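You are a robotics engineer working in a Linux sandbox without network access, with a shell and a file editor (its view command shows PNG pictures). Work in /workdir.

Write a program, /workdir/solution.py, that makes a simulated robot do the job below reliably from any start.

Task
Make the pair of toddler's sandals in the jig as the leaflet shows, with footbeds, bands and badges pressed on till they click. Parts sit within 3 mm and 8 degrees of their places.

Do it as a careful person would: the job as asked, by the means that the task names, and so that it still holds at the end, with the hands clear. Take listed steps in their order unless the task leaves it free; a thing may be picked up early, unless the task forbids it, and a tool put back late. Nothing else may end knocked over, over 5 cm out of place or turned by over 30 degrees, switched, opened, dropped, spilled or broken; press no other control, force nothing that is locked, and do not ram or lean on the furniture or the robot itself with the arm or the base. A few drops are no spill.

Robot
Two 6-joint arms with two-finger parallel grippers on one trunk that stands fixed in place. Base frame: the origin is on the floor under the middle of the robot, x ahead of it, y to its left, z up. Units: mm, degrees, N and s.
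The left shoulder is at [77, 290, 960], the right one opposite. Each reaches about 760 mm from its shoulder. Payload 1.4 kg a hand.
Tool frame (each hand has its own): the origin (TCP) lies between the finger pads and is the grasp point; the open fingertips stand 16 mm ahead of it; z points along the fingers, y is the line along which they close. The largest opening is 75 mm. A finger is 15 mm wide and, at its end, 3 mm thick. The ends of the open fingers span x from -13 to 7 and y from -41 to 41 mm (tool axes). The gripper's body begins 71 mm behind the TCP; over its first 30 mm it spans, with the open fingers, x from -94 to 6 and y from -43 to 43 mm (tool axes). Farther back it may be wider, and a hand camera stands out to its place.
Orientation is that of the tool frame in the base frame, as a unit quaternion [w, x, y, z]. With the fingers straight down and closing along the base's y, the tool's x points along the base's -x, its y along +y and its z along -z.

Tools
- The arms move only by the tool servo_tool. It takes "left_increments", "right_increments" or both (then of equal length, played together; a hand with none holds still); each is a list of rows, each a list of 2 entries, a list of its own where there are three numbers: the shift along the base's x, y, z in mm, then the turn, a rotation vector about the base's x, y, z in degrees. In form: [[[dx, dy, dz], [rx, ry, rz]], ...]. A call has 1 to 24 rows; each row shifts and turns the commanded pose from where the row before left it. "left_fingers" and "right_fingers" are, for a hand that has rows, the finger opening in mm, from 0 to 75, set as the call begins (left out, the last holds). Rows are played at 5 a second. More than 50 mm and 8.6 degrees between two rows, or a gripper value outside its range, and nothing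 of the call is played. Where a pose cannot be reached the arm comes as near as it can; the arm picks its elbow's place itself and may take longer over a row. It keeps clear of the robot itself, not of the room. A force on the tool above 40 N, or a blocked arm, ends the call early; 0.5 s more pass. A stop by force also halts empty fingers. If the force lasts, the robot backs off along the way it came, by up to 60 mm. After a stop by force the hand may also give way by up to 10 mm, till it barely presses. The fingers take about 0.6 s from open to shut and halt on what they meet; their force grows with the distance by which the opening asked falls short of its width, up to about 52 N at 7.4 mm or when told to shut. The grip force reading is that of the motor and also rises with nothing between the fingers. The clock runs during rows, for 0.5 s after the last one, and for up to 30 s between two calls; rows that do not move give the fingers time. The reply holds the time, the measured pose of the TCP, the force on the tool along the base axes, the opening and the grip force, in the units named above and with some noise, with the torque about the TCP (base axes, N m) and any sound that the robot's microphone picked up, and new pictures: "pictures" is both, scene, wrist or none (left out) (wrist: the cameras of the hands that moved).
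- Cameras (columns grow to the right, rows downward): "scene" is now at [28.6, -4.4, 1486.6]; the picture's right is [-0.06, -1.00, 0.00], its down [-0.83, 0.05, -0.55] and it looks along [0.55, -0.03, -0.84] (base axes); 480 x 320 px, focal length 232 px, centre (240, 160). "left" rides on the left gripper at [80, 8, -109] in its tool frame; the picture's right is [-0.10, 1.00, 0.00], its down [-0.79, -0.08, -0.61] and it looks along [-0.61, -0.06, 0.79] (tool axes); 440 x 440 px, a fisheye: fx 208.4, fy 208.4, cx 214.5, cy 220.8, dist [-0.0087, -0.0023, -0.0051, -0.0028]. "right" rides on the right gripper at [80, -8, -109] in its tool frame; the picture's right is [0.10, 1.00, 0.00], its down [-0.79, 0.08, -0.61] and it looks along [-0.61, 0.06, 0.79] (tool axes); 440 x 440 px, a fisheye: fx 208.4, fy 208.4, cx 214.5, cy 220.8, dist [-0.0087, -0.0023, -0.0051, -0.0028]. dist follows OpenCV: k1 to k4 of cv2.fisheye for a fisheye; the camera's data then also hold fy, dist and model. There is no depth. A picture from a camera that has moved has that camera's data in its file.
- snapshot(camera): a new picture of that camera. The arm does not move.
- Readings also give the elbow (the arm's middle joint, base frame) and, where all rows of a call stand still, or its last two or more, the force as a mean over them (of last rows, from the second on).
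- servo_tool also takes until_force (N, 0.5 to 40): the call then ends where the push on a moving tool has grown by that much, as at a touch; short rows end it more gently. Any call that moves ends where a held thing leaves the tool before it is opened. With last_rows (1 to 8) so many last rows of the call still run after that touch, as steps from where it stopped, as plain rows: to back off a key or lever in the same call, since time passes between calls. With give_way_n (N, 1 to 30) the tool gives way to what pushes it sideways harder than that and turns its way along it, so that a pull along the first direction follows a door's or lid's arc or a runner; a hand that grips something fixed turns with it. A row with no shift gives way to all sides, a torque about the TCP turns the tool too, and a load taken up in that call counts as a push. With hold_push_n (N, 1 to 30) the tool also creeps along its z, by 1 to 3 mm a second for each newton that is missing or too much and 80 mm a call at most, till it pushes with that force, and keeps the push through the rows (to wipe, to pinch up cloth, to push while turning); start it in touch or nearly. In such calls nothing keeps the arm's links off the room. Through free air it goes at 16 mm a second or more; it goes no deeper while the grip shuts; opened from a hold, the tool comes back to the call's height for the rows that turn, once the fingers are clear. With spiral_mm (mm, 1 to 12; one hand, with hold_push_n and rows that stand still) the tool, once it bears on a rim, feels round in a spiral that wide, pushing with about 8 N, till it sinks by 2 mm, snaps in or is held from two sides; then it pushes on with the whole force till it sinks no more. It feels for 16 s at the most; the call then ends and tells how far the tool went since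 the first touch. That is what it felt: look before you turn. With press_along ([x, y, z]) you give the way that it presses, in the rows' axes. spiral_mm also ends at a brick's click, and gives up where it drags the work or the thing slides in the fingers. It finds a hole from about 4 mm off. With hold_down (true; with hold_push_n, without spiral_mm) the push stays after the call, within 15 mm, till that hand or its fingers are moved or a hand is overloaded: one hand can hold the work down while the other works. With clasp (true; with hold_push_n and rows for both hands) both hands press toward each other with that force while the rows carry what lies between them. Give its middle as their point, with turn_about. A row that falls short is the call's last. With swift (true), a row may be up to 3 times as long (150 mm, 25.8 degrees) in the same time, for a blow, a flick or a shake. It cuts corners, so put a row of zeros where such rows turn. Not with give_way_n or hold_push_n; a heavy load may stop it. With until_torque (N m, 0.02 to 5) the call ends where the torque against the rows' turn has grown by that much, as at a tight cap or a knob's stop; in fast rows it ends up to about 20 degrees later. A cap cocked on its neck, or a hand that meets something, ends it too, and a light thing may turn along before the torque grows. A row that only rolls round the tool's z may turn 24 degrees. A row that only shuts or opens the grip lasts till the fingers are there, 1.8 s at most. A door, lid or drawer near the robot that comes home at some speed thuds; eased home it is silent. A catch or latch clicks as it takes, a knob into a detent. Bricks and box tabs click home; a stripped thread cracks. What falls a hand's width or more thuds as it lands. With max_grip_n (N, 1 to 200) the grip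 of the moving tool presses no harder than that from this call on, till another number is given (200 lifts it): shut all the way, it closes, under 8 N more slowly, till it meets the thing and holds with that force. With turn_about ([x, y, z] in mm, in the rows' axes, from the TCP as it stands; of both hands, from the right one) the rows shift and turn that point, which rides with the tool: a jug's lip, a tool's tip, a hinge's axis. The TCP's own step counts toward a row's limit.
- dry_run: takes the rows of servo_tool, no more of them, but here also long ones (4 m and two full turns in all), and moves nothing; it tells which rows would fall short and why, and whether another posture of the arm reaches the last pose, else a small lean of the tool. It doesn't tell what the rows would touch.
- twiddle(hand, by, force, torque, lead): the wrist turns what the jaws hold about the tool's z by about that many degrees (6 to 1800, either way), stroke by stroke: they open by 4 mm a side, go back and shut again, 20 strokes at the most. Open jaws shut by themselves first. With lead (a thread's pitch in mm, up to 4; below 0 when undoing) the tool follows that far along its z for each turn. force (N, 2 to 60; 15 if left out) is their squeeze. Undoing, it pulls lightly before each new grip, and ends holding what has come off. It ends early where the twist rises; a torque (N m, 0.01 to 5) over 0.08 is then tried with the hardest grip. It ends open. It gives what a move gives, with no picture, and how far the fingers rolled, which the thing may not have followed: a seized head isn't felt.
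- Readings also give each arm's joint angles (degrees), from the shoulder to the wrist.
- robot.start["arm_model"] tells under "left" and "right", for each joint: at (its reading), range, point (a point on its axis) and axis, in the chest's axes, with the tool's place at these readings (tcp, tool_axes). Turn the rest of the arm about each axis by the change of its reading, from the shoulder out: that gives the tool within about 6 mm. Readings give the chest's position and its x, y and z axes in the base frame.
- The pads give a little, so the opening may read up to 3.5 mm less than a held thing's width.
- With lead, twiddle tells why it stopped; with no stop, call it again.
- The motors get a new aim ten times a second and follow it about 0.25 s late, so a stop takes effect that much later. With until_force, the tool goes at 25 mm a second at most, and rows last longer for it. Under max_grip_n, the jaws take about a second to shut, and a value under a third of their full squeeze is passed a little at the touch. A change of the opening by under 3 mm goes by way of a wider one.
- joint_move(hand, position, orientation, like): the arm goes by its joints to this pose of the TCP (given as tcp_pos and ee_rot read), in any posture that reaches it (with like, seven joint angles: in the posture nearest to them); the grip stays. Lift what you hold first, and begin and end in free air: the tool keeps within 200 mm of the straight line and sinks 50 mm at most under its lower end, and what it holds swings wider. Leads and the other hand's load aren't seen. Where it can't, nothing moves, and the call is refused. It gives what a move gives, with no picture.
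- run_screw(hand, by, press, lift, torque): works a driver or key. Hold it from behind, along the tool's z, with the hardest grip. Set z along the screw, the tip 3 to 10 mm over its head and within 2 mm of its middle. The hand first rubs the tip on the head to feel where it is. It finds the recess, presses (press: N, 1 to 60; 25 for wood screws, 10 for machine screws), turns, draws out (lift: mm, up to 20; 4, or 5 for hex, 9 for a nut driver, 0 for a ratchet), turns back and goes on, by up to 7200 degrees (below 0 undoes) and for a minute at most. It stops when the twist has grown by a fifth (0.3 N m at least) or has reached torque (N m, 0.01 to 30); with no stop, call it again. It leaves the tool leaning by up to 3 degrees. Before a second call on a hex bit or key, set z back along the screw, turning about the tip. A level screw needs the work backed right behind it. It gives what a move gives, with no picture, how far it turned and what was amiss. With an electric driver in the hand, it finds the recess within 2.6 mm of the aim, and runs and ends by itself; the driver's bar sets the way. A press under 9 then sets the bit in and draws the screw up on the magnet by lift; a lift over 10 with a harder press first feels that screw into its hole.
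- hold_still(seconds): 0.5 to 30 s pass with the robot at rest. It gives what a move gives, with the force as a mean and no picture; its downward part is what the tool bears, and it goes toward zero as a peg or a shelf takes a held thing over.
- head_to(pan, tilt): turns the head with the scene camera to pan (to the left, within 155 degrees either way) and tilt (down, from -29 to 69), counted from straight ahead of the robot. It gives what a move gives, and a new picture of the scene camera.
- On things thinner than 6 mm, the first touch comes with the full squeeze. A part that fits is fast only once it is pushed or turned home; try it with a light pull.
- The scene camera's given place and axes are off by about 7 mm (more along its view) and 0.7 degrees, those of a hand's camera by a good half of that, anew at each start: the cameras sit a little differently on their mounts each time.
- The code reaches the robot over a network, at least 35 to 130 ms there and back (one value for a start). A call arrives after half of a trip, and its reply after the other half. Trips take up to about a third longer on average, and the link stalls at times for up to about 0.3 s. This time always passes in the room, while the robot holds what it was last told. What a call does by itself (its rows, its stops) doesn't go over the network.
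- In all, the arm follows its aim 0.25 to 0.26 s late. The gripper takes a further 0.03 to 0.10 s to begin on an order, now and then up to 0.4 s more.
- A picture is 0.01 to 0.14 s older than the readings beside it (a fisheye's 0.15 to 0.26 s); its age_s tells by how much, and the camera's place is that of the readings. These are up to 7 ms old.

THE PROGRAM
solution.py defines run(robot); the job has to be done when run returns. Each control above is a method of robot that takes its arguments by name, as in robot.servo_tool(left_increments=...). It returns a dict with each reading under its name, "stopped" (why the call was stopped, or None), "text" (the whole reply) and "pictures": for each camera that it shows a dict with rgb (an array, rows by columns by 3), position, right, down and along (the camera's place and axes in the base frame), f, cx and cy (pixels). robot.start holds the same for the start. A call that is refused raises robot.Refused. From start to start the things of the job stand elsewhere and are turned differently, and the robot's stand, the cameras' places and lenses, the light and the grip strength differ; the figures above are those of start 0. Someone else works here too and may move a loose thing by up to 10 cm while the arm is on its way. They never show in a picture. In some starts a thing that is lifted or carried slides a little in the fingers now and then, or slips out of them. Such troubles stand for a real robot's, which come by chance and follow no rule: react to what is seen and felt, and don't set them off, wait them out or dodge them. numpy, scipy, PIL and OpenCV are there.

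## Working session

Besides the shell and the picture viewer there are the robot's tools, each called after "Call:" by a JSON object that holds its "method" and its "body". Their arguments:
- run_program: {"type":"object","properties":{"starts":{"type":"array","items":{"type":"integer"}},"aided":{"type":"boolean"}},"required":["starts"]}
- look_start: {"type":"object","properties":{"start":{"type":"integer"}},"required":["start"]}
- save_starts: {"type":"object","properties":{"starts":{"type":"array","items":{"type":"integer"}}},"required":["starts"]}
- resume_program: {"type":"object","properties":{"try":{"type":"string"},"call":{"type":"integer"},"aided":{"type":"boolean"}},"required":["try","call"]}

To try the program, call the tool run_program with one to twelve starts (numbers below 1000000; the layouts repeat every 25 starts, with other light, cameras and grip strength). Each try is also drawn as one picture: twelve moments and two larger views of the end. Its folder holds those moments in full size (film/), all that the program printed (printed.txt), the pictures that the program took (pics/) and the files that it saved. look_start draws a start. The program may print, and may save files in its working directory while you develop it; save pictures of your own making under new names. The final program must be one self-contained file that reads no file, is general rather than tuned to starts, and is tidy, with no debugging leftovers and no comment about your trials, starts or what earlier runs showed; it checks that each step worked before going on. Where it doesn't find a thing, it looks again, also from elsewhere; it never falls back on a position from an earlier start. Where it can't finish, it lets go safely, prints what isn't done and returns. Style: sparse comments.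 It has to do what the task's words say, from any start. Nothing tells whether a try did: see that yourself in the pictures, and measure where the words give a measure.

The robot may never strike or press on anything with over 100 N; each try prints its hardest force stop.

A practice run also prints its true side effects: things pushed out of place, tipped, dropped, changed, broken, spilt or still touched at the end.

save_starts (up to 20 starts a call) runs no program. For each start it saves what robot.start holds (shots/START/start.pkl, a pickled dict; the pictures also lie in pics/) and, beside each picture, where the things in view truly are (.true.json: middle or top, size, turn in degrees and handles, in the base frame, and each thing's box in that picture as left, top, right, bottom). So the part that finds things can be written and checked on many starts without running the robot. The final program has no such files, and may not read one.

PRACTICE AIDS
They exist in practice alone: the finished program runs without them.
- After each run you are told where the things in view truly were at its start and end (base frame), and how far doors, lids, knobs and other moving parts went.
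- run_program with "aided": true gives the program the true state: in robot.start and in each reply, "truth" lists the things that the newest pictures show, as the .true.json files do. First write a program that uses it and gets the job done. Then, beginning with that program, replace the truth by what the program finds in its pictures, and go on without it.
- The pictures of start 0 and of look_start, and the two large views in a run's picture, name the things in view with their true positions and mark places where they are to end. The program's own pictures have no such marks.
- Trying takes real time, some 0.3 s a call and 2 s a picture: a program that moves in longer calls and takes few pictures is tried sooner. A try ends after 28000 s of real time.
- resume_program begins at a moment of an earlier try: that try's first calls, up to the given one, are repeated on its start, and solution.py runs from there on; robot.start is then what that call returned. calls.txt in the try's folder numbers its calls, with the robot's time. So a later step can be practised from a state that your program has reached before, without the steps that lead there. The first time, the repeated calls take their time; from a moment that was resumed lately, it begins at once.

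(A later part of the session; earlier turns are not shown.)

```bash
cd /workdir; cat src/f_bench.py
```

```text
# ---------------------------------------------------------------- the bench

WALL = 540.0
BADGE_SPACING = 61.0
Sighting = collections.namedtuple('Sighting', 'score shape T weight')


def clearance(points, things, T):
    """How far the points keep from the things around a hand at T."""
    return min((shape.distance(where, points) for shape, where in things
                if size(put(where, shape.middle) - T[:3, 3]) < 170 + shape.radius), default=np.inf)


class Bench:
    """What is known about the jig and the things around it, and the looking that tells it."""

    def __init__(self, robot):
        self.robot, self.belief = robot, Belief()
        self.arms = [Arm(robot, self.belief, name) for name in ('left', 'right')]
        self.pieces, self.fixed, self.obstacles, self.failures = [], [], {}, []
        self.vantages = itertools.cycle(((0, 0, 300), (40, -70, 260), (-30, 60, 240)))
        self.busy = self.jig = self.leaflet = None

    def park(self, arm):
        self.go(arm, arm.rest, width=75)

    def go(self, arm, T, **options):
        """Take the hand to T, round the leaflet; a load is carried low, a bare hand goes over everything."""
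        load = put(arm.held.local(), arm.held.shape.samples[::4, :3]) if arm.held else np.zeros((0, 3))
        points = np.vstack([hand_points(round(arm.width) if arm.held else 75), load])
        things = self.things([arm.held]) + self.rims()
        top = max([put(where, shape.corners)[:, 2].max() for shape, where in things] + [TABLE + 65])

        def rise(P):
            placed = put(P, points)
            if not arm.held:
                return max(top + 25 - placed[:, 2].min(), 0)
            under = relief[tuple(np.clip(np.int32(placed[:, :2].T / 5 + 200), 0, 399))]
            return 20 + arm.held.shape.radius / 10 + (under - placed[:, 2]).max()

        relief = np.full((400, 400), TABLE)
        for shape, where in things if arm.held else ():
            corners = put(where, shape.corners)
            mask = cv2.fillConvexPoly(np.zeros((400, 400), np.uint8), cv2.convexHull(np.int32(corners[:, 1::-1] / 5 + 200)), 1)
            relief = np.maximum(relief, cv2.dilate(mask, cv2.getStructuringElement(cv2.MORPH_ELLIPSE, (11, 11))) * corners[:, 2].max())
        arm.travel(T, rise, lambda P: self.inside(put(P, points)) > 15, **options)

    def inside(self, points):
        """How far the points keep from the wall and the leaflet."""
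        if self.jig is None:
            return np.inf
        return min(WALL - put(inv(self.jig), points)[:, 1].max(), LEAFLET.distance(self.leaflet, points) - 6)

    def in_sight(self, arm, T, point):
        """Whether the camera of a hand at T sees the point past the robot's own platform."""
        x, y, z = put(inv(arm.world(self.belief.x)), np.linspace(put(T, MOUNT[arm.side][:3, 3]), point, 24)).T
        return not np.any((x < 166) & (np.abs(y) < 450) & (z < 850))

    def mishaps(self, arm, T):
        """How often things have lately gone wrong with the hand over that place, turned that way."""
        return sum(hand is arm and size(F[:2, 3] - T[:2, 3]) < 20 and size(gap(F, T)[3:]) < 6 for hand, F in self.failures)

    def use(self, arm):
        """Get the other arm out of the way."""
        if self.busy not in (None, arm):
            self.park(self.busy)
        self.busy = arm

    def find_jig(self):
        for pan in (None, 0, 25, -25):
            reply = self.robot.snapshot(camera='scene') if pan is None else self.robot.head_to(pan=pan, tilt=58)
            rgb = reply['pictures']['scene']['rgb'] + 1.0
            view = View(reply['pictures']['scene'], np.median(rgb / rgb.sum(axis=2, keepdims=True), axis=(0, 1)))
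            score, T = self.match_plate(view, [], at(490, 0, TABLE), 450)
            if score > 0.7:
                return self.set_jig(T, view)
        raise Trouble('the jig is not in sight')

    def match_plate(self, view, solids, near, within):
        found = [match_blob(view, blob, PLATE, TABLE, solids) for blob in view.blobs('wood') if blob.sum() > 600]
        found = [(score, at(*T[:3, 3], wrap(heading(T), 180))) for score, T in found]
        return max((item for item in found if size(gap(near, item[1]) * (1, 1, 0, 0, 0, within / 20)) < within),
                   key=lambda item: item[0], default=(0, EYE))

    def set_jig(self, T, view):
        self.jig = T
        self.fixed = [Part(self.belief, 'jig', PLATE, T)]
        self.fixed += [Part(self.belief, 'rim', rim_shape(side), T @ at(SEAT_X, side * SEAT_Y, PLATE_HEIGHT))
                       for side in (1, -1)]
        self.pieces = parts_list(self.belief, self.fixed[0])
        self.obstacles = {NEXT_JOB: T}
        for arm in self.arms:
            arm.pivot = T
        self.arms[0].rest = hand_pose((270, min(T[1, 3] + WALL - 130, 480), 1020), 10, 8)
        # The leaflet's stand is what hides the bench behind the jig.
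        grid = np.mgrid[0:view.light.shape[1]:2, 0:view.light.shape[0]:2].reshape(2, -1).T
        x, y = put(inv(T), view.on_level(grid, TABLE))[:, :2].T
        grid = grid[(x > 120) & (x < 340) & (np.abs(y) < 330)]
        rays, seen = view.rays(grid), view.like('table')[grid[:, 1], grid[:, 0]] < 0.5
        p = climb(lambda p: overlap(LEAFLET.blocks(T @ at(p[0], p[1], 0, p[2]), view.T[:3, 3], rays), seen),
                  np.array([255.0, 0, 0]), (2, 3, 0.6), (4,) * 7 + (2, 2, 2, 1, 1, 1))[1]
        self.leaflet = T @ at(p[0], p[1], 0, p[2])

    def viewpoint(self, arm, point, distance, swing, lean, roll=0.0):
        """A tool pose whose camera has the point in clear view, below the fingers."""
        back = np.array([0.24, 0, -0.97]) * distance - (80, 0, -109)
        return hand_pose(point, arm.bearing(point) + swing, lean, roll) @ pose(back)

    def lock_on(self, arm, view):
        """Fit the jig's plate to the view, from first guesses all around; a poor fit is not taken in."""
        saved, plate, fits = self.belief.save(), self.fixed[0], []
        for shift in sorted(lattice((-80, 80, 5), (-80, 80, 5), (0, 0, 1)), key=size)[:21]:
            guess = self.belief.x.copy()
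            guess[arm.stand[:3]] += shift
            track(arm, view, [plate], self.fixed + self.known(), (24, 18, 12, 8, 6, 4, 3, 2), guess=guess)
            fits.append((plate.share or 0, self.belief.x))
            self.belief.restore(saved)
            if fits[-1][0] > 0.85 or len(fits) > 8 and max(share for share, _ in fits) > 0.68:
                break
        share, guess = max(fits, key=lambda fit: fit[0])
        say('lock', arm.name, len(fits), fits[0][0], share)
        if share > 0.68:
            track(arm, view, self.fixed, self.known(), (4, 3, 2, 2), fingers=True, guess=guess)
        return share > 0.68

    def calibrate(self, arm):
        """Learn the camera's mount from the fingers and the arm's errors from six good views of the jig."""
        self.use(arm)
        arm.forget()
        centre, good = put(self.jig, (-10, 0, PLATE_HEIGHT)), 0
        views = [self.viewpoint(arm, centre, *choice) for choice in itertools.product(
            (280, 240), (0, -35, 35, -70, 70), (5, 15, 25, 35, 45), (0, -12, 12))]
        views = [T for T in views if T[2, 3] > TABLE + 115 and self.room(T, 75, self.things([])) > 40]
        for k in range(10):
            if good:
                views.sort(key=lambda T: 8 * T[2, 2] - arm.doubt(T))
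            self.go(arm, views.pop(next(n for n, T in enumerate(views) if arm.reaches(T, 10))), width=75)
            view = arm.snapshot()
            if k == 0:
                track(arm, view, [], reaches=(12, 10, 8, 6, 4, 3, 2, 2), fingers=True)
            good += self.lock_on(arm, view)
            if good == 6:
                return
        raise Trouble(f'the views of the {arm.name} camera do not agree with the jig')

    def known(self):
        return [piece for piece in self.pieces if piece.base is not None]

    def things(self, ignore):
        return [(p.shape, p.pose()) for p in self.known() + self.fixed[:1] if p not in ignore] + list(self.obstacles.items())

    def rims(self):
        return [(rim.shape, rim.pose()) for rim in self.fixed[1:]]

    def room(self, T, width, things):
        """How far a hand at T keeps from the wall, the leaflet, the bench and the things on it."""
        points = put(T, hand_points(round(width)))
        return min(self.inside(points), points[hand_points(round(width))[:, 2] < -30, 2].min() - TABLE,
                   clearance(points, things, T))

    def space(self, shape, T, things, floor=TABLE):
        """How far a shape that lies at T keeps from the things around it and from the bench's edges."""
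        def outline(shape, T):
            return put(T, shape.samples[::3, :3]) * (1, 1, 0) + (0, 0, floor + 4)

        points = outline(shape, T)
        x, y, _ = put(inv(self.jig), points).T
        gaps = [self.inside(points), x.min() + 240, 510 - y.max()]
        for other, where in things:
            if size(put(where, other.middle) - T[:3, 3]) < other.radius + shape.radius + 50:
                gaps += [other.distance(where, points), shape.distance(T, outline(other, where))]
        return min(gaps)

    def look_at(self, point, distance, swings=(0, -25, 25, -50, 50)):
        """Bring a camera to where it sees the point well; returns that arm and the view."""
        arms = sorted(self.arms, key=lambda a: abs(point[1] - 300 * a.side) - 150 * (a is self.busy))
        for mishaps, arm in itertools.product((0, 2, np.inf), arms):
            for farther, lean, swing in itertools.product((0, 50, 110), (8, 16, 24, 32, 40, 48), swings):
                T = self.viewpoint(arm, point, distance + farther, swing, lean)
                if (arm.reaches(T, 8) and T[2, 3] > TABLE + 75 and self.in_sight(arm, T, point)
                        and self.mishaps(arm, T) <= mishaps and self.room(T, 75, self.things([])) > 20):
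                    self.use(arm)
                    self.go(arm, T, width=75)
                    return arm, arm.snapshot()
        raise Trouble('no camera gets a view of that place')

    def on_bench(self, point):
        x, y, _ = put(inv(self.jig), point)
        return -260 < x < 300 and -610 < y < 530 and LEAFLET.distance(self.leaflet, [point]) > -5

    def backdrop(self, colour):
        """What may be taken for a piece of that colour: the leaflet, and the floor and wall beyond the bench."""
        return [(BEYOND, self.jig), (LEAFLET, self.leaflet)] * (colour == 'white')

    def sightings(self, arm, view, shapes, near=None, within=np.inf):
        """For each blob in the view that no known piece explains, the shapes that it may be."""
        found, solids, eye = [], arm.solids(), view.T[:3, 3]
        for colour in sorted({shape.colour for shape in shapes}):
            known = [(p.shape, p.pose()) for p in self.known() if p.shape.colour == colour]
            for blob in view.blobs(colour, self.backdrop(colour)):
                pixels = np.argwhere(blob)[:, ::-1]
                point = view.on_level(pixels.mean(axis=0), TABLE + 15)
                area = len(pixels) * (size(point - eye) / view.focal[0]) ** 2
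                if not self.on_bench(point) or (near is not None and size(point[:2] - near[:2]) > within):
                    continue
                if hidden(eye, view.rays(pixels[::len(pixels) // 60 + 1]), np.inf, known).mean() > 0.3:
                    continue
                for shape in shapes:
                    if shape.colour == colour and 0.2 < area / shape.radius ** 2 < 5:
                        score, T = match_blob(view, blob, shape, TABLE + shape.floor, solids + self.backdrop(colour))
                        rays = put(T, shape.corners) - eye
                        shown = np.mean(view.shows(view.project(eye + rays)) & ~hidden(eye, rays, 1, solids))
                        if score > 0.4:
                            found.append(Sighting(score, shape, T, shown ** 3 * (350 / size(T[:3, 3] - eye)) ** 2))
        return found

    def survey(self):
        """Look over the whole bench and share out the blobs among the missing pieces."""
        found, wanted = [], [piece for piece in self.pieces if piece.base is None]
        dx, dy, distance = next(self.vantages)
        for y, x in ((380, -130), (380, 110), (170, 110), (130, -130), (-130, -130), (-170, 110), (-390, 110), (-390, -130)):
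            arm, view = self.look_at(put(self.jig, (x + dx, y + dy, 0)), distance)
            found += self.sightings(arm, view, {piece.shape for piece in wanted})
        places = []
        for item in sorted(found, key=lambda item: -item.weight * item.score ** 6):
            same = [place for place in places if place[0].shape.colour == item.shape.colour
                    and size(place[0].T[:2, 3] - item.T[:2, 3]) < 14 + 0.45 * item.shape.radius]
            same[0].append(item) if same else places.append([item])
        flowers = [place[0].T[:2, 3] for place in places if place[0].shape.colour == 'purple']
        scores, poses = np.zeros((len(places), len(wanted))), {}
        for (k, place), (n, piece) in itertools.product(enumerate(places), enumerate(wanted)):
            items = [item for item in place if item.shape is piece.shape]
            if items:
                T = poses[k, n] = items[0].T
                weights = np.array([item.weight * item.score ** 4 for item in items])
                scores[k, n] = weights @ [item.score for item in items] / (weights.sum() + 0.02)
                scores[k, n] += 2e-5 * piece.side * put(inv(self.jig), T[:3, 3])[1]
                if piece.shape.floor:
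                    # The badges stand side by side in their holder.
                    scores[k, n] += 0.3 * any(abs(size(T[:2, 3] - flower) - BADGE_SPACING) < 9 for flower in flowers)
        for k, n in zip(*linear_sum_assignment(np.where(scores > 0.45, scores, 0), maximize=True)):
            if scores[k, n] > 0.45:
                self.sight(wanted[n], poses[k, n])
                say('survey', wanted[n].name, scores[k, n], poses[k, n][:3, 3], heading(poses[k, n]))
        badges = [piece.centre() for piece in self.known() if piece.shape.floor]
        if len(badges) == 2 and HOLDER not in self.obstacles:
            self.obstacles[HOLDER] = at(*np.mean(badges, axis=0)[:2], TABLE, heading(self.jig))

    def sight(self, piece, T):
        if piece.shape.floor:
            T = at(*T[:3, 3], heading(self.jig))
        piece.locate(T, (6, 6, 0.2, 0.1, 0.1, 8 * bool(piece.shape.period)))
        piece.ground = TABLE + (HOLDER.height if piece.shape.floor else 0)

    def resight(self, arm, view, piece):
        """Look for a missing piece near where it was."""
        found = self.sightings(arm, view, [piece.shape], piece.last_seen, 190)
        best = max(found, key=lambda item: item.score * item.weight ** 0.1, default=None)
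        say('resight', piece.name, [(round(item.score, 2), round(item.weight, 2), item.T[:3, 3]) for item in found])
        if best and best.score > 0.56 and best.weight > 0.3:
            self.sight(piece, best.T)

    def register(self, arm, view, reaches):
        """Fit the jig and what is built in it."""
        parts = self.fixed + [p for p in self.pieces if p.done and not (p.shape.small or p.covered)]
        track(arm, view, parts, self.known(), reaches)
        say('watch', {p.name: p.share and round(float(p.share), 2) for p in parts}, self.belief.x[arm.local])

    def stray(self, arm, view, shape, near, lines):
        """The silhouette of the likeliest blob of the shape's colour that no known piece explains.

        It must lie near that point and on the earlier lines of sight.
        """
        eye, found = view.T[:3, 3], []
        ignore = [(p.shape, nudge(p.pose(), np.r_[shift, 0, 0, 0])) for p in self.known() if p.shape.colour == shape.colour
                  for shift in lattice((-2, 2, 2), (-2, 2, 2), (-2, 2, 2))] + self.backdrop(shape.colour)
        for blob in view.blobs(shape.colour, ignore):
            ray = unit(view.rays(np.argwhere(blob)[:, ::-1]).mean(axis=0))
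            point = meeting(lines + [(eye, ray)])
            area = blob.sum() * (size(point - eye) / view.focal[0] / shape.radius) ** 2
            if (0.25 < area < 8 and self.on_bench(point) and size(point[:2] - near[:2]) < 190 and -15 < point[2] - TABLE < 130
                    and size(np.cross(point - eye, ray)) < 6 + shape.radius / 2):
                found.append((blob.sum() / (size(point[:2] - near[:2]) + 60), blob))
        if found:
            return Silhouette(view, max(found, key=lambda item: item[0])[1], arm.solids() + ignore, self.things([]))

    def hunt(self, piece):
        """Look from three sides for a piece that may have tipped over or landed on something."""
        shape, near, views, looks, lines = piece.shape, piece.last_seen, [], [], []
        for distance, swings in ((270, (0, -25, 25, -50, 50)), (180, (-45, -30, -15, 0, 25)), (180, (45, 30, 15, 0, -25)),
                                 (150, (0, -15, 15, -30, 30))):
            arm, view = self.look_at(near, distance, swings)
            if size(near[:2] - self.jig[:2, 3]) < 200:
                self.register(arm, view, (7, 5, 4, 3, 2, 2))
            look = self.stray(arm, view, shape, near, lines)
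            if look and look.seen.any():
                views.append(view)
                looks.append(look)
                lines.append(look.line(look.seen))
                near = meeting(lines)
        if len(looks) < 2:
            return
        on_plate = int(PLATE.distance(self.jig, [(*near[:2], TABLE + 5)]) < 0)
        floor = TABLE + PLATE_HEIGHT * on_plate

        def likeliest(tilts, resting):
            upright = match_views(looks, shape, (0,), floor, resting)
            tipped = match_views(looks, shape, tilts, floor, resting) if tilts else upright
            say('hunt', piece.name, len(looks), resting, upright[0], tipped[0], put(upright[1], shape.middle), heading(upright[1]), put(tipped[1], shape.middle), tipped[1][:3, 2])
            return upright if upright[0] > tipped[0] - (0.06 if shape.small and not (resting or shape.floor) else 0.03) else tipped

        score, T = likeliest((10, 35, 60, 90) + (130, 170) * (180 in shape.rests), False)
        for other in self.pieces:
            if other.shape.colour == shape.colour and not (other is piece or other.done or shape.small):
                rival, where = match_views(looks, other.shape, (0,), floor, False)
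                say('rival', other.name, rival, score)
                if rival > max(score + 0.02, 0.8):
                    piece.last_seen = None if other.base is None else other.centre()
                    self.sight(other, at(*where[:2, 3], TABLE, heading(where)))
                    raise Trouble(f'that is the {other.name}')
        resting = self.space(shape, T, self.things(self.fixed[:on_plate]) + self.rims(), floor) > -1
        if resting:
            score, T = likeliest(shape.rests, True)
        if shape in (MODULE, SQUEAKER) and upside_down(views, shape, T):
            T = T @ pose((0, 0, shape.height), (0, 180, 0))
        if score > 0.55:
            turn = heading(T) - heading(self.jig)
            piece.locate(T @ at(0, 0, 0, wrap(turn, shape.period or 360) - turn), (1.5, 1.5, 1, 1, 1, 3))
            piece.ground = TABLE if resting and not on_plate else None
            if tilt_of(T) < 10 and abs(T[2, 3] - TABLE - shape.floor) < 5 and not on_plate:
                self.sight(piece, at(*T[:2, 3], TABLE + shape.floor, heading(T)))

    def find(self, piece):
        if piece.last_seen is not None:
            self.hunt(piece)
        if piece.base is None:
            self.survey()
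        if piece.base is None:
            raise Trouble(f'the {piece.name} is not in sight')

    def tint(self, arm, view, piece):
        """How much of a piece the view shows, and how much of that has its colour."""
        points = put(piece.pose(), (piece.shape.samples[::2, :3] - piece.shape.middle) * 0.85 + piece.shape.middle)
        pixels, eye = view.project(points), view.T[:3, 3]
        solids = arm.solids() + [(p.shape, p.pose()) for p in self.known() if p is not piece]
        shown = view.shows(pixels) & ~hidden(eye, points - eye, 1, solids)
        return shown.mean(), sample(view.like(piece.shape.colour), pixels[shown]).mean() if shown.any() else 0.0

    def notice(self, arm, view):
        """Keep up with loose pieces that someone has moved."""
        for piece in [p for p in self.known() if not p.done and not p.holder and size(p.centre() - view.T[:3, 3]) < 300]:
            shown, tint = self.tint(arm, view, piece)
            if shown > 0.7 and tint < 0.08:
                say('gone', piece.name)
                piece.lose()
                self.resight(arm, view, piece)

    def fitted(self, arm, view, piece):
        """The share of the piece's edges that the last fit found; none where its colour is missing."""
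        return (piece.share or 0.0) * (self.tint(arm, view, piece)[1] > 0.15)

    def confirm(self, arm, view, piece):
        """Fit a loose piece to the view, where it is believed to lie or else where its colour shows."""
        def fits(least):
            saved = self.belief.save()
            parts = [piece] + self.fixed[:int(size(piece.centre()[:2] - self.jig[:2, 3]) < 260)]
            track(arm, view, parts, self.known() + self.fixed, (9, 6, 4, 3, 2, 2))
            say('confirm', piece.name, piece.share or 0, piece.centre(), 'tint', self.tint(arm, view, piece))
            if self.fitted(arm, view, piece) > least:
                return True
            self.belief.restore(saved)
            piece.lose()

        standing = piece.standing()
        if self.tint(arm, view, piece)[0] < 0.2 or fits(0.5 if not standing else 0.6 if piece.shape.small else 0.72):
            return
        if standing:
            self.resight(arm, view, piece)
        if piece.base is None or not fits(0.5):
            raise Trouble(f'the {piece.name} is not where it was')

    def refit(self, arm, view, piece, sigma):
        """Fit a piece that may have slid up or down and shifted by about sigma."""
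        others = [p for p in self.known() if p.done or not piece.holder]
        saved, back = self.belief.save(), (arm.tool() if piece.holder else EYE)[:3, :3].T
        up, right = np.r_[back @ UP, 0, 0, 0], np.r_[0, 0, 0, back @ view.T[:3, 0]]
        # A piece that stays put in the hand looks the same each time, so only its first picture counts.
        seen = piece.share is not None
        track(arm, view, [piece], others, (3, 2, 2))
        share, extent = self.fitted(arm, view, piece), piece.extent
        best = share + 0.1, share, saved if seen else self.belief.save(), None
        for shift, pitch in itertools.product((0, -3.5, 3.5, -7, 7), (0,) if piece.shape.small else (0, -9, 9)):
            if best[0] > 0.9 + 0.1 * (shift == pitch == 0):
                break
            self.belief.restore(saved)
            # The outline of a small piece tells next to nothing of its distance and its tilt.
            noise = np.minimum(sigma, (0.7, 0.7, 0.7, 0.5, 0.5, 9)) if piece.shape.small else sigma
            self.belief.loosen(piece.cells, np.vstack([np.diag(noise), 2.5 * up]))
            self.belief.x[piece.cells] += up * shift + right * pitch
            track(arm, view, [piece], others, (7, 4, 3, 2))
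            share = self.fitted(arm, view, piece)
            score = share * min(1, (piece.extent + 3) / (extent + 1))
            best = max(best, (score, share, self.belief.save(), (shift, pitch)), key=lambda fit: fit[0])
        piece.share = best[1]
        self.belief.restore(best[2])
        say('refit', piece.name, best[1], best[3], self.belief.x[piece.cells])

    def examine(self, piece):
        if len(self.failures) > 1 and not piece.shape.small:
            piece.lose()
            self.find(piece)
        arm, view = self.look_at(piece.centre(), 190)
        self.confirm(arm, view, piece)
        self.notice(arm, view)
```

```bash
cd /workdir; cat src/d_arm.py
```

```text
# ---------------------------------------------------------------- arms

STILL = np.zeros(6)
PLAY = 0.165
BODY_PATCH = np.s_[375:425, 190:250]
DETOURS = sorted(itertools.product(range(-200, 81, 10), range(-40, 41, 5)), key=lambda d: np.hypot(d[0], 2.5 * d[1]))
LOCAL_ERROR = (0.9, 0.9, 0.9, 0.2, 0.2, 0.2)


class Arm:
    """One arm: its readings, the model of where its tool truly is, and its moves."""

    def __init__(self, robot, belief, name):
        self.robot, self.belief, self.name = robot, belief, name
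        self.side = 1 if name == 'left' else -1
        self.pivot = EYE
        self.rest = hand_pose((270, 290, 1020), 0, 8) if self.side > 0 else hand_pose((230, -510, 1020), -45, 8)
        self.stand = belief.add((15, 15, 15, 1.2, 1.2, 2))
        self.zero = belief.add([2.2] * 6)
        self.sag = belief.add((0, 0.03, 0.03, 0.4, 0.4, 0), (0, 0.04, 0.04, 0.7, 0.7, 0))
        self.slack = belief.add([0.03], PLAY)
        self.local = belief.add(LOCAL_ERROR)
        self.mount = belief.add((3.1, 1.6, 3.7, 0.3, 0.3, 0.3))
        self.cells = np.r_[self.stand, self.zero, self.sag, self.slack, self.local]
        self.prior = belief.x[self.cells], np.sqrt(np.diag(belief.P)[self.cells])
        self.reading = self.held = self.holding = self.grasp = self.gripped = None
        self.trail, self.clicks, self.popped = 0.0, 0, False
        self.grey = 3 * robot.start['pictures'][name]['rgb'][BODY_PATCH].mean(axis=(0, 1))
        self.read(robot.start)

    def forget(self):
        """Drop what was learnt about the arm's errors."""
        self.belief.reset(self.cells, self.prior[1], self.prior[0])

    def read(self, reply):
        w, x, y, z = reply[self.name + '_ee_rot']
        T = pose(reply[self.name + '_tcp_pos'], np.degrees(Rotation.from_quat([x, y, z, w]).as_rotvec()))
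        q = joints_for(T, self.side)[0]
        if self.reading is not None:
            moved = gap(self.reading, T)
            self.belief.fade(self.local, np.exp(-size(moved[:3]) / 300 - size(moved[3:]) / 60 - 0.01), LOCAL_ERROR)
            # The first joint has play: the link trails its motor.
            self.trail = np.clip(self.trail - (q[0] - self.q[0]) / PLAY, -1, 1)
        self.reply, self.reading, self.q = reply, T, q
        self.load = weight_torques(q, self.side)
        self.force = np.array(reply[self.name + '_force'])
        self.width = reply[self.name + '_width']

    def listen(self, reply):
        """Count the catches that are heard to take, less those that come undone."""
        sounds = str(reply.get('heard'))
        self.clicks += sounds.count('snap') + sounds.count('click') - sounds.count('pop')
        self.popped |= 'pop' in sounds

    def world(self, x):
        return nudge(self.pivot, x[self.stand]) @ inv(self.pivot)

    def tool(self, x=None):
        x = self.belief.x if x is None else x
        q = self.q + x[self.zero] + x[self.sag] * self.load
        q[:1] += x[self.slack] * self.trail
        return nudge(self.world(x) @ chain(q, self.side)[-1], x[self.local])

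    def tips(self, x=None):
        """The height of the fingertips."""
        return put(self.tool(x), TIP_CORNERS)[:, 2].min()

    def camera(self, x=None):
        x = self.belief.x if x is None else x
        return self.tool(x) @ nudge(MOUNT[self.side], x[self.mount])

    def bearing(self, point):
        return np.degrees(np.arctan2(point[1] - 300 * self.side, point[0] - 60))

    def posed(self, q):
        other = copy.copy(self)
        other.q, other.load = q, weight_torques(q, self.side)
        return other

    def joints(self, T):
        """The joint readings at which the tool truly is at T, and the span of the arm there."""
        x = self.belief.x
        q, span = joints_for(inv(self.world(x)) @ T, self.side)
        return q - x[self.zero] - x[self.sag] * weight_torques(q, self.side), span

    def follows(self, P, margin=2.0):
        """Whether a command is within the joints' ranges and clear of the robot's own platform."""
        q, span = joints_for(P, self.side)
        if span > 514 - margin or np.any((q < JOINT_RANGE[:, 0] + margin) | (q > JOINT_RANGE[:, 1] - margin)):
            return False
        x, y, z = put(P, hand_points(75)).T
        return not np.any((x < 166 + margin) & (np.abs(y) < 450) & (z < 858) | (np.hypot(x - 60, np.abs(y) - 300) < 82))

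    def reaches(self, T, margin=4.0):
        return joints_for(T, self.side)[1] < 545 and self.follows(self.command(T), margin)

    def doubt(self, T):
        """How much a picture taken at T would tell about the arm's errors."""
        J = self.belief.twists(self.posed(self.joints(T)[0]).camera, np.r_[self.stand, self.zero, self.sag, self.mount])
        J = np.vstack([J[:3] * 280, J[3:] + np.cross(J[:3].T, T[:3, 3]).T])
        return np.linalg.slogdet(np.eye(6) + J @ self.belief.P @ J.T)[1]

    def command(self, T):
        """The pose that the readings show while the tool truly is at T."""
        q = joints_for(T, self.side)[0]
        return chain(q, self.side)[-1] @ inv(self.posed(q).tool()) @ T

    def play(self, rows, width=None, **options):
        """Play rows of shifts and turns; returns why the robot stopped them, or None."""
        if width is not None:
            options[self.name + '_fingers'] = float(np.clip(width, 0, 75))
        for k in range(0, len(rows), 24):
            options[self.name + '_increments'] = [[row[:3].tolist(), row[3:].tolist()] for row in rows[k:k + 24]]
            try:
                reply = self.robot.servo_tool(**options)
            except self.robot.Refused as refusal:
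                raise Trouble(f'the {self.name} arm refused a move: {refusal}') from None
            self.read(reply)
            self.listen(reply)
            if reply['stopped'] or 'out of reach' in reply['text']:
                return reply['stopped'] or 'out of reach'
        return None

    def shift(self, step, pace=25.0, rest=2, **options):
        step = np.r_[step, np.zeros(6 - len(step))]
        count = int(max(size(step[:3]) / pace, size(step[3:]) / 7)) + 1
        return self.play([step / count] * count + [STILL] * rest, **options)

    def step_to(self, T):
        """The change of the command that brings the tool to T, play and the command's lead included."""
        now, goal = self.joints(self.tool())[0], self.joints(T)[0]
        if abs(goal[0] - now[0]) > 0.03:
            goal[0] += self.belief.x[self.slack][0] * (self.trail + np.sign(goal[0] - now[0]))
        return gap(chain(now, self.side)[-1], chain(goal, self.side)[-1])

    def move(self, T, **options):
        return self.shift(self.step_to(T), **options)

    def settle(self, T, within, point=(0, 0, 0)):
        """Creep until a point that rides on the tool is where it would be with the tool at T.

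        The joints stick and slip, so each small step lands a little differently.
        """
        for k in range(10):
            miss = put(T, point) - put(self.tool(), point)
            if max(size(miss[:2]), abs(miss[2]) / 2, size(gap(self.tool(), T)[3:]) / 1.3) < within * (1 + k / 10):
                return
            if size(miss) > 25 or self.shift(self.step_to(T) * (0.75 if size(miss) < 3 else 1)):
                raise Trouble(f'the {self.name} arm met something')

    def eased(self, T, rise, clear):
        """A pose near T at its safe height, leaned or drawn in or out till the arm can have it."""
        outward = unit(np.r_[T[:2, 3] - (60, 300 * self.side), 0])
        for shift, lean in DETOURS:
            P = nudge(T, np.r_[outward * shift, np.cross(outward, UP) * lean])
            P = lifted(P, rise(P))
            if self.reaches(P, 3) and clear(P):
                return P
        return lifted(T, rise(T))

    def travel(self, T, rise, clear, **options):
        """Up to the safe height, across in joint space, and down to T."""
        last = self.joints(T)[0]
        count = int(max(np.abs(last - self.q).max() / 3, size(gap(self.tool(), T)[:3]) / 10)) + 1
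        joints = np.linspace(self.q, last, count + 1)
        way = [self.eased(self.posed(q).tool(), rise, clear) for q in joints]
        heights = np.array([P[2, 3] for P in way])
        safe = ndimage.maximum_filter1d(heights, 5)
        safe[[0, -1]] = np.maximum(safe[[0, -1]], (self.tool()[2, 3], T[2, 3]))
        way = [lifted(P, more) for P, more in zip(way, safe - heights)]
        path = [self.reading] + [self.command(P) for P in way + [T]]
        steps = np.array([gap(A, B) for A, B in zip(path, path[1:])])
        # The big joints slow down before they stop, or the links would swing on and be thrown across the play.
        speed = (0.5 + 0.4 * np.abs(joints[1:] - last))[:, :3] * (1, 2, 2)
        turn = np.r_[0, (np.abs(np.diff(joints[:, :3], axis=0)) / speed).max(axis=1), 0]
        time = np.r_[0, np.cumsum(np.max([size(steps[:, :3]) / (20 if self.held else 40), size(steps[:, 3:]) / 8, turn], axis=0))]
        places = np.interp(np.linspace(0, time[-1], int(time[-1]) + 2), time, np.arange(len(path)))
        path = [nudge(path[k], steps[k] * (place - k)) for place in places for k in [min(int(place), len(steps) - 1)]]
        stopped = self.play([gap(A, B) for A, B in zip(path, path[1:])] + [STILL] * 2, **options)
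        if stopped or size(gap(self.tool(), T)[:3]) > 30:
            raise Trouble(f'the {self.name} arm did not get to its goal: {stopped or "it was held back"}')

    def emptied(self):
        """Whether the fingers have lost what they held."""
        return self.held is not None and self.width < self.holding - 7

    def feel_down(self, depth, stray=np.inf):
        """Sink slowly by at most that depth; returns whether the tool met something.

        The joints' friction can stop a move as well, so only a second stop at one height counts.
        """
        start, last, clicks = self.reading[:3, 3], np.inf, self.clicks
        for force in (6, 9, 9, 10, 11, 12):
            stopped = self.shift((0, 0, start[2] - depth - self.reading[2, 3]), pace=1.5, rest=0, until_force=force)
            if not stopped or self.emptied():
                return False
            if last - self.reading[2, 3] < 1.2 or self.clicks > clicks or size(self.reading[:2, 3] - start[:2]) > stray:
                break
            last = self.reading[2, 3]
        return True

    def push(self, force, rows=(STILL,) * 3, **options):
        """Keep pushing down with that force while the rows are played."""
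        self.play(rows, hold_push_n=force, press_along=[0, 0, -1], **options)

    def unload(self):
        for _ in range(5):
            if self.force[2] > 5:
                self.shift((0, 0, (self.force[2] - 2) / 2))

    def snapshot(self):
        reply = self.robot.snapshot(camera=self.name)
        self.listen(reply)
        picture = reply['pictures'][self.name]
        self.grey += picture['rgb'][BODY_PATCH].mean(axis=(0, 1))
        view = View(picture, self.grey)
        view.T = self.camera()
        return view

    def solids(self):
        T = self.tool()
        return [(prism, T) for prism in gripper_shape(self.width)]


def track(arm, view, parts, others=(), reaches=(6, 4, 3, 2, 2), fingers=False, guess=None):
    """Fit the parts' edges to the view, update the belief and note the share found of each part."""
    belief = arm.belief
    prior, P = belief.x.copy(), belief.P
    if guess is not None:
        belief.x = guess
    camera = belief.twists(arm.camera, np.r_[arm.cells, arm.mount])
    items = [(part.shape.colour, 1.5 if part.shape.small else 0.25, part.pose, part.twists() - camera) for part in parts]
    if fingers:
        items.append(('dark', 0.2, arm.tool, belief.twists(arm.tool, arm.cells) - camera))
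    gripper = gripper_shape(arm.width)
    for k, reach in enumerate(reaches):
        view.T = arm.camera()
        if k % 2 == 0:
            solids = {p: (p.shape, p.pose()) for p in (*parts, *others) if p.shape is not PLATE}
            hand = [(prism, arm.tool()) for prism in gripper]
            edges = [visible_edges(view, part.shape, part.pose(), hand + [s for p, s in solids.items() if p is not part])
                     for part in parts] + [finger_edges(arm.width)] * fingers
        H, b, shares = np.zeros_like(P), np.zeros_like(prior), []
        for (colour, blur, where, J), found in zip(items, edges):
            info, pull, share = edge_terms(view, colour, blur, where(), found, reach)
            H += J.T @ info @ J
            b += J.T @ pull
            shares.append(share)
        after = np.linalg.solve(np.eye(len(P)) + P @ H, P)
        belief.x = prior + after @ (b + H @ (belief.x - prior))
    belief.P = (after + after.T) / 2
    view.T = arm.camera()
    for part, share, found in zip(parts, shares, edges):
        part.share, part.extent = share, found[-1].sum()
```

```bash
cd /workdir; cat src/h_work.py
```

```text
# ---------------------------------------------------------------- the work

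HOVER = 22.0
IN_HAND = (0.6, 0.25, 0.6, 0.5, 0.6, 0.5)
SLIDE = (2.5, 0.3, 2.5, 0.5, 4, 0.5)
SEATED = (0.5, 0.5, 0.4, 0.2, 0.2, 0.5)
PECKS = (0, 0, -1.6, 1.6, -3.2, 3.2)
ATTEMPTS = 24


class Worker(Planner):
    """Picks the pieces, sets them in their places and presses them home."""

    def clicks(self):
        return sum(arm.clicks for arm in self.arms)

    def approach(self, arm, piece, G, height, width):
        """Bring the hand over a loose piece and look that it is still there."""
        T = piece.pose() @ G
        self.use(arm)
        self.go(arm, lifted(T, height), width=width)
        view = arm.snapshot()
        self.check_place(arm, view, piece)
        self.notice(arm, view)
        if self.cost(arm, piece.pose() @ G, width, self.around(piece), 1) == np.inf:
            raise Trouble(f'the {piece.name} needs another grasp')

    def check_place(self, arm, view, piece):
        before = piece.pose()
        self.confirm(arm, view, piece)
        # Of the poses that look alike, keep the one that the grasp was chosen for.
        piece.base = piece.base @ min(piece.shape.twins(), key=lambda twin: size(gap(before, piece.pose() @ twin)[3:]))
        moved = gap(before, piece.pose())
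        if size(moved[:3]) > 20 or size(moved[3:]) > 20:
            raise Trouble(f'the {piece.name} has been moved')

    def pick(self, piece, arm, grasp):
        twin = self.cheapest(arm, piece, piece.pose(), grasp.T, grasp.opening, self.around(piece))[1]
        G = twin @ grasp.T
        above = put(piece.pose(), piece.shape.corners)[:, 2].max() - put(piece.pose() @ G, TIP_CORNERS)[:, 2].min()

        def sink(height):
            if arm.move(lifted(piece.pose() @ G, height), until_force=14):
                raise Trouble(f'the fingers met something beside the {piece.name}')

        self.approach(arm, piece, G, above + HOVER, grasp.opening)
        sink(above + 5)
        if piece.shape.small and piece.ground and grasp.lean < 47:
            # A picture tells little about how far off a small thing is, so the fingertips feel for the bench.
            if arm.feel_down(arm.tips() - piece.ground + 24):
                say('touch', arm.tips() - piece.ground)
                if abs(arm.tips() - piece.ground) > 7:
                    raise Trouble(f'the fingers met something beside the {piece.name}')
                self.belief.measure(lambda x: arm.tips(x) - piece.ground, 0.35)
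            self.check_place(arm, arm.snapshot(), piece)
        else:
            self.check_place(arm, arm.snapshot(), piece)
            arm.settle(lifted(piece.pose() @ G, above + 4), 1.2)
            sink(0)
        for tries_left in (3, 2, 1, 0):
            arm.settle(piece.pose() @ G, 0.9)
            arm.play([STILL], width=0)
            say('grip', arm.width, grasp.width, gap(arm.tool(), piece.pose() @ G))
            # The arm may creep on while the fingers close.
            if not tries_left or size(gap(arm.tool(), piece.pose() @ G)[:3]) < (2.4 if piece.shape.small else 3.2):
                break
            arm.play([STILL], width=grasp.opening)
        if not -5 < arm.width - grasp.width < grasp.excess:
            arm.play([STILL], width=grasp.opening)
            piece.lose()
            raise Trouble(f'the fingers missed the {piece.name}')
        # The pads centre the piece and square it up; it keeps its place along them.
        off = gap(pose(PINCH), inv(arm.tool()) @ piece.pose() @ G @ pose(PINCH)) * (1, 0, 1, 0, 1, 0)
        piece.locate(nudge(pose(PINCH), off) @ pose(-PINCH) @ inv(twin @ grasp.squared), IN_HAND, arm)
        arm.held, arm.holding, arm.grasp, arm.gripped = piece, arm.width, grasp, piece.base
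        arm.shift((0, 0, 22))
        self.check_hold(arm)

    def check_hold(self, arm):
        piece = arm.held
        if arm.emptied():
            piece.lose()
            arm.held = None
            raise Trouble(f'the {piece.name} slipped out')

    def watch(self, arm, reaches=(5, 4, 3, 2, 2)):
        """Look at the held piece and at the work under it."""
        self.check_hold(arm)
        view = arm.snapshot()
        if arm.held:
            self.refit(arm, view, arm.held, SLIDE)
        self.register(arm, view, reaches)
        return view

    def release(self, arm):
        piece = arm.held
        piece.locate(piece.pose(), (1.5, 1.5, 1.5, 2, 2, 2))
        arm.held = None
        arm.play([STILL], width=arm.width + 14)
        arm.shift((0, 0, put(piece.pose(), piece.shape.corners)[:, 2].max() + 16 - arm.tips()))

    def set_down(self, piece, spots):
        """Lay the held piece on the first of the spots that is free and within reach."""
        arm = piece.holder
        for spot in spots:
            def cheapest():
                return self.cheapest(arm, piece, spot, inv(piece.local()), min(arm.width + 14, 75), self.things([piece]), 2)

            if cheapest()[0] == np.inf:
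                continue
            where = spot @ cheapest()[1]
            self.go(arm, lifted(where, 25) @ inv(piece.local()))
            self.notice(arm, self.watch(arm))
            if self.space(piece.shape, where, self.things([piece])) > 5 and cheapest()[0] < np.inf:
                arm.move(lifted(where, 6) @ inv(piece.local()), until_force=14)
                self.check_hold(arm)
                arm.feel_down(32)
                self.release(arm)
                if arm.grasp.turning or piece.shape.floor:
                    return piece.lose()
                return self.sight(piece, at(*piece.pose()[:2, 3], TABLE, heading(piece.pose())))
        piece.locate(arm.gripped, IN_HAND, arm)
        raise Trouble(f'there is no free spot for the {piece.name}')

    def put_aside(self, arm):
        piece = arm.held
        turned = (self.righted(arm, piece, arm.grasp, station)[1] for station in self.stations(arm, piece))
        self.set_down(piece, turned if arm.grasp.turning else self.spots(piece))

    def drag(self, piece, arm, T, way, end):
        G = inv(piece.pose()) @ T
        say('drag', piece.name, arm.name, way, end[:3, 3], heading(end), arm.joints(piece.pose() @ G)[0])
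        self.approach(arm, piece, G, 34, 0)
        arm.move(lifted(piece.pose() @ G, 14), until_force=14)
        self.check_place(arm, arm.snapshot(), piece)
        arm.settle(lifted(piece.pose() @ G, 12), 1.6)
        # With the arm stretched out, friction swamps the force reading, so the fingers sink by a set way.
        arm.move(lifted(piece.pose() @ G, -2), pace=4)
        say('hooked', arm.force, arm.tips(), gap(arm.tool(), piece.pose() @ G))
        arm.shift(way - (0, 0, 1), pace=5, until_force=22)
        say('dragged', arm.force, arm.tips())
        arm.shift((0, 0, 35))
        piece.lose()
        piece.last_seen = put(end, piece.shape.middle)

    def insert(self, piece):
        arm, clicks = piece.holder, self.clicks()

        def watch(*reaches):
            self.watch(arm, *reaches)
            if piece.share < 0.45:
                raise Trouble(f'the {piece.name} sits badly in the fingers')

        def cheapest():
            cost, twin = self.cheapest(arm, piece, piece.goal(), inv(piece.local()), min(arm.width + 14, 75),
                                       self.things(piece.stack()), 1)
            if cost == np.inf:
                raise Trouble(f'the {piece.name} cannot be put in as it is held')
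            return twin

        def target(height):
            return lifted(piece.goal() @ twin, height) @ inv(piece.local())

        def proud():
            """How far its highest corner stands above where it belongs."""
            corners = piece.shape.corners
            return (put(piece.pose(), corners) - put(piece.goal() @ twin, corners))[:, 2].max()

        def entered(aim, allowed):
            self.check_hold(arm)
            say('   miss', gap(piece.goal() @ twin, piece.pose()), proud(), arm.force, self.clicks() - clicks, arm.tips() - piece.goal()[2, 3] - piece.entry)
            if not (piece.clicks or piece.shape.small):
                watch()
            off = gap(piece.goal(), piece.pose())[:2] - aim[:2]
            return self.clicks() > clicks or size(off) < 3.5 and proud() < np.clip(allowed, piece.entry - 4.5, piece.entry - 2.2)

        def peck(spiral):
            # A picture tells least along its line of sight, so that is where the piece is tried.
            ahead = unit((piece.centre() - arm.camera()[:3, 3]) * (1, 1, 0))
            for k, offset in enumerate(PECKS):
                arm.unload()
                arm.settle(pose(ahead * offset) @ target(piece.entry + 3), 0.7, point=piece.local()[:3, 3])
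                say('   near', offset, gap(piece.goal() @ twin, piece.pose()))
                arm.feel_down(proud() + 18, stray=2.5)
                if entered(ahead * offset, 2.8 + k):
                    return True
            if spiral:
                arm.settle(target(piece.entry + 2), 1.0, point=piece.local()[:3, 3])
                arm.push(9, [STILL], spiral_mm=4)
                return entered(STILL, np.inf)

        twin = cheapest()
        self.go(arm, target(piece.entry + HOVER))
        watch((9, 6, 4, 3, 2, 2))
        for spiral in (False, False, True):
            twin = cheapest()
            arm.move(target(piece.entry + 6), until_force=14)
            watch()
            shown = piece.support.share or 0
            if peck(spiral):
                for twist in (0, 2.5, -2.5)[:1 if piece.shape.small else 3]:
                    if piece.clicks and self.clicks() <= clicks:
                        arm.push(16, [np.array([0, 0, 0, 0, 0, twist * k / 3]) for k in (1, 1, 1, -1, -1, -1)])
                        say('   pushed', gap(piece.goal() @ twin, piece.pose()), proud(), arm.force, self.clicks() - clicks)
                return self.release(arm)
            arm.unload()
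            arm.shift((0, 0, piece.entry + 8))
            watch()
            if shown > 0.6 and (piece.support.share or 0) < 0.3:
                # It sticks in its support and has lifted that along.
                say('STUCK')
                arm.feel_down(piece.entry + 26)
                return self.release(arm)
        raise Trouble(f'the {piece.name} does not go in')

    def inspect(self, piece):
        """How far the piece's corners are seen to be from their places."""
        for part in piece.stack()[1:-1]:
            self.belief.loosen(part.cells, (0.4, 0.4, 0.1, 0, 0, 0.25))
        view = self.watch(self.busy)
        piece.locate(piece.goal(), SEATED)
        piece.ground = None
        self.refit(self.busy, view, piece, (2, 2, 2, 3, 3, 3 * bool(piece.shape.period)))
        say('inspect', piece.name, piece.share, piece.astray().max(), gap(piece.goal(), piece.pose()))
        return piece.astray() + (0 if piece.share > 0.5 else np.inf)

    def press(self, piece):
        """Push a piece home with the shut fingertips."""
        clicks, things = self.clicks(), self.things(piece.stack())
        ways = sorted((self.pointing(put(piece.pose(), pad), things) for pad in piece.pads), key=lambda way: way[0])
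        for arm, G in [(arm, inv(piece.pose()) @ T) for cost, arm, T in ways if cost < ways[0][0] + 2.5]:
            self.use(arm)
            self.go(arm, lifted(piece.pose() @ G, 20), width=0)
            self.watch(arm)
            arm.settle(lifted(piece.pose() @ G, 5), 1.0)
            arm.feel_down(28)
            for options in ({'force': 16}, {'force': 24}) if piece.clicks else ({'force': 6, 'spiral_mm': 2},):
                if self.clicks() == clicks:
                    arm.push(**options)
            say('pressed', piece.name, arm.joints(arm.tool())[0], arm.force, self.clicks() - clicks)
            arm.shift((0, 0, 40), width=0)
            arm.play([STILL], width=60)
            if self.clicks() > clicks or not piece.clicks:
                return

    def fasten(self, last):
        """Press the piece, and others if a catch came undone, till each that should have clicked has."""
        pieces = [p for p in self.pieces[::-1] if p.clicks and (p.done or p is last)]
        lodged = self.inspect(last).mean() < last.entry - 2.5
        for piece in sorted(pieces, key=lambda p: p.side != last.side):
            if self.clicks() < len(pieces) and (lodged if piece is last else any(arm.popped for arm in self.arms)):
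                self.press(piece)
                self.inspect(last)
        if self.clicks() < len(pieces):
            return False
        self.arms[0].clicks -= self.clicks() - len(pieces)
        for arm in self.arms:
            arm.popped = False
        if last.astray().max() > 2.5 or last.share < 0.5:
            last.locate(last.goal(), SEATED)
        return True

    def bed(self, piece):
        """See that a piece without a catch lies home."""
        off = self.inspect(piece).max()
        if 3 < off < 15 and not piece.shape.small:
            self.press(piece)
            off = self.inspect(piece).max()
        return off < 3

    def secure(self, piece):
        piece.done = self.fasten(piece) if piece.clicks else self.bed(piece)
        piece.support.covered = piece.done and piece.shape.colour == 'blue'
        return piece.done

    def fetch(self, piece):
        """Take the piece up, or make it easier to take."""
        for self.margin in (5, 2.5, 1.2):
            plan = self.plan(piece)
            if self.margin == 5 and (not plan or len(self.failures) % 3 == 2):
                self.examine(piece)
                plan = self.plan(piece)
            plan = (piece, *plan) if plan else self.plan_room(piece)
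            if plan:
                piece, arm, grasp, spot = plan
                say('plan', piece.name, arm.name, grasp.lean, grasp.width, self.margin, spot is not None and (spot[:3, 3], round(heading(spot)), round(tilt_of(spot))))
                self.pick(piece, arm, grasp)
                return spot is None or self.set_down(piece, [spot])
            stroke = self.plan_drag(piece)
            if stroke:
                return self.drag(piece, *stroke)
        raise Trouble(f'the {piece.name} is out of reach')

    def advance(self, piece):
        """Take the next step that brings the piece nearer to its place."""
        for arm in self.arms:
            if arm.held and not (arm.held is piece and piece.shape.floor and arm.grasp.final):
                self.put_aside(arm)
        if piece.base is None:
            self.find(piece)
            if piece.astray().max() < 5 and self.secure(piece):
                return
        if piece.holder or self.fetch(piece):
            self.insert(piece)
            if not self.secure(piece):
                piece.lose()
                raise Trouble(f'the {piece.name} is not home')

    def recover(self):
        """Get the hands off the work."""
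        for arm in self.arms:
            try:
                self.check_hold(arm)
                if arm.tips() < TABLE + 80:
                    arm.unload()
                    arm.shift((0, 0, 30))
            except Trouble as trouble:
                print(trouble)

    def persist(self, step, *details):
        """Take a step till it returns something true, getting clear after each trouble."""
        for _ in range(ATTEMPTS):
            try:
                if step(*details):
                    return
            except (Trouble, ValueError, StopIteration, cv2.error) as trouble:
                print(trouble)
                self.failures += [(arm, arm.tool()) for arm in self.arms if arm is self.busy]
                self.recover()
        raise Trouble('that step keeps failing')

    def fit(self, piece):
        self.persist(lambda: self.advance(piece) or piece.done)
        self.failures.clear()

    def prepare(self):
        steps = [functools.partial(self.park, arm) for arm in self.arms] + [self.find_jig]
        steps += [functools.partial(step, arm) for step in (self.park, self.calibrate) for arm in self.arms[::-1]]
        for step in steps + [self.survey]:
            self.persist(lambda: step() or True)

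    def finish(self):
        """Let go of whatever is still held and take both hands away."""
        self.recover()
        for arm in sorted(self.arms, key=lambda arm: arm is not self.busy):
            for step in (lambda: arm.held and self.put_aside(arm),
                         lambda: arm.held and arm.feel_down(arm.tips() - TABLE + 20),
                         lambda: arm.held and self.release(arm), lambda: self.park(arm)):
                try:
                    step()
                except Exception as trouble:
                    print(trouble)


def run(robot):
    worker = Worker(robot)
    try:
        worker.prepare()
        for piece in worker.pieces:
            worker.fit(piece)
    except Exception as trouble:
        print(trouble)
    worker.finish()
    left = [piece.name for piece in worker.pieces if not piece.done]
    print('Not fitted: ' + (', '.join(left) or 'everything') if left or not worker.pieces else 'Both sandals are made.')


def say(*words):
    print(*(round(float(w), 2) if isinstance(w, float) else w for w in words))
```

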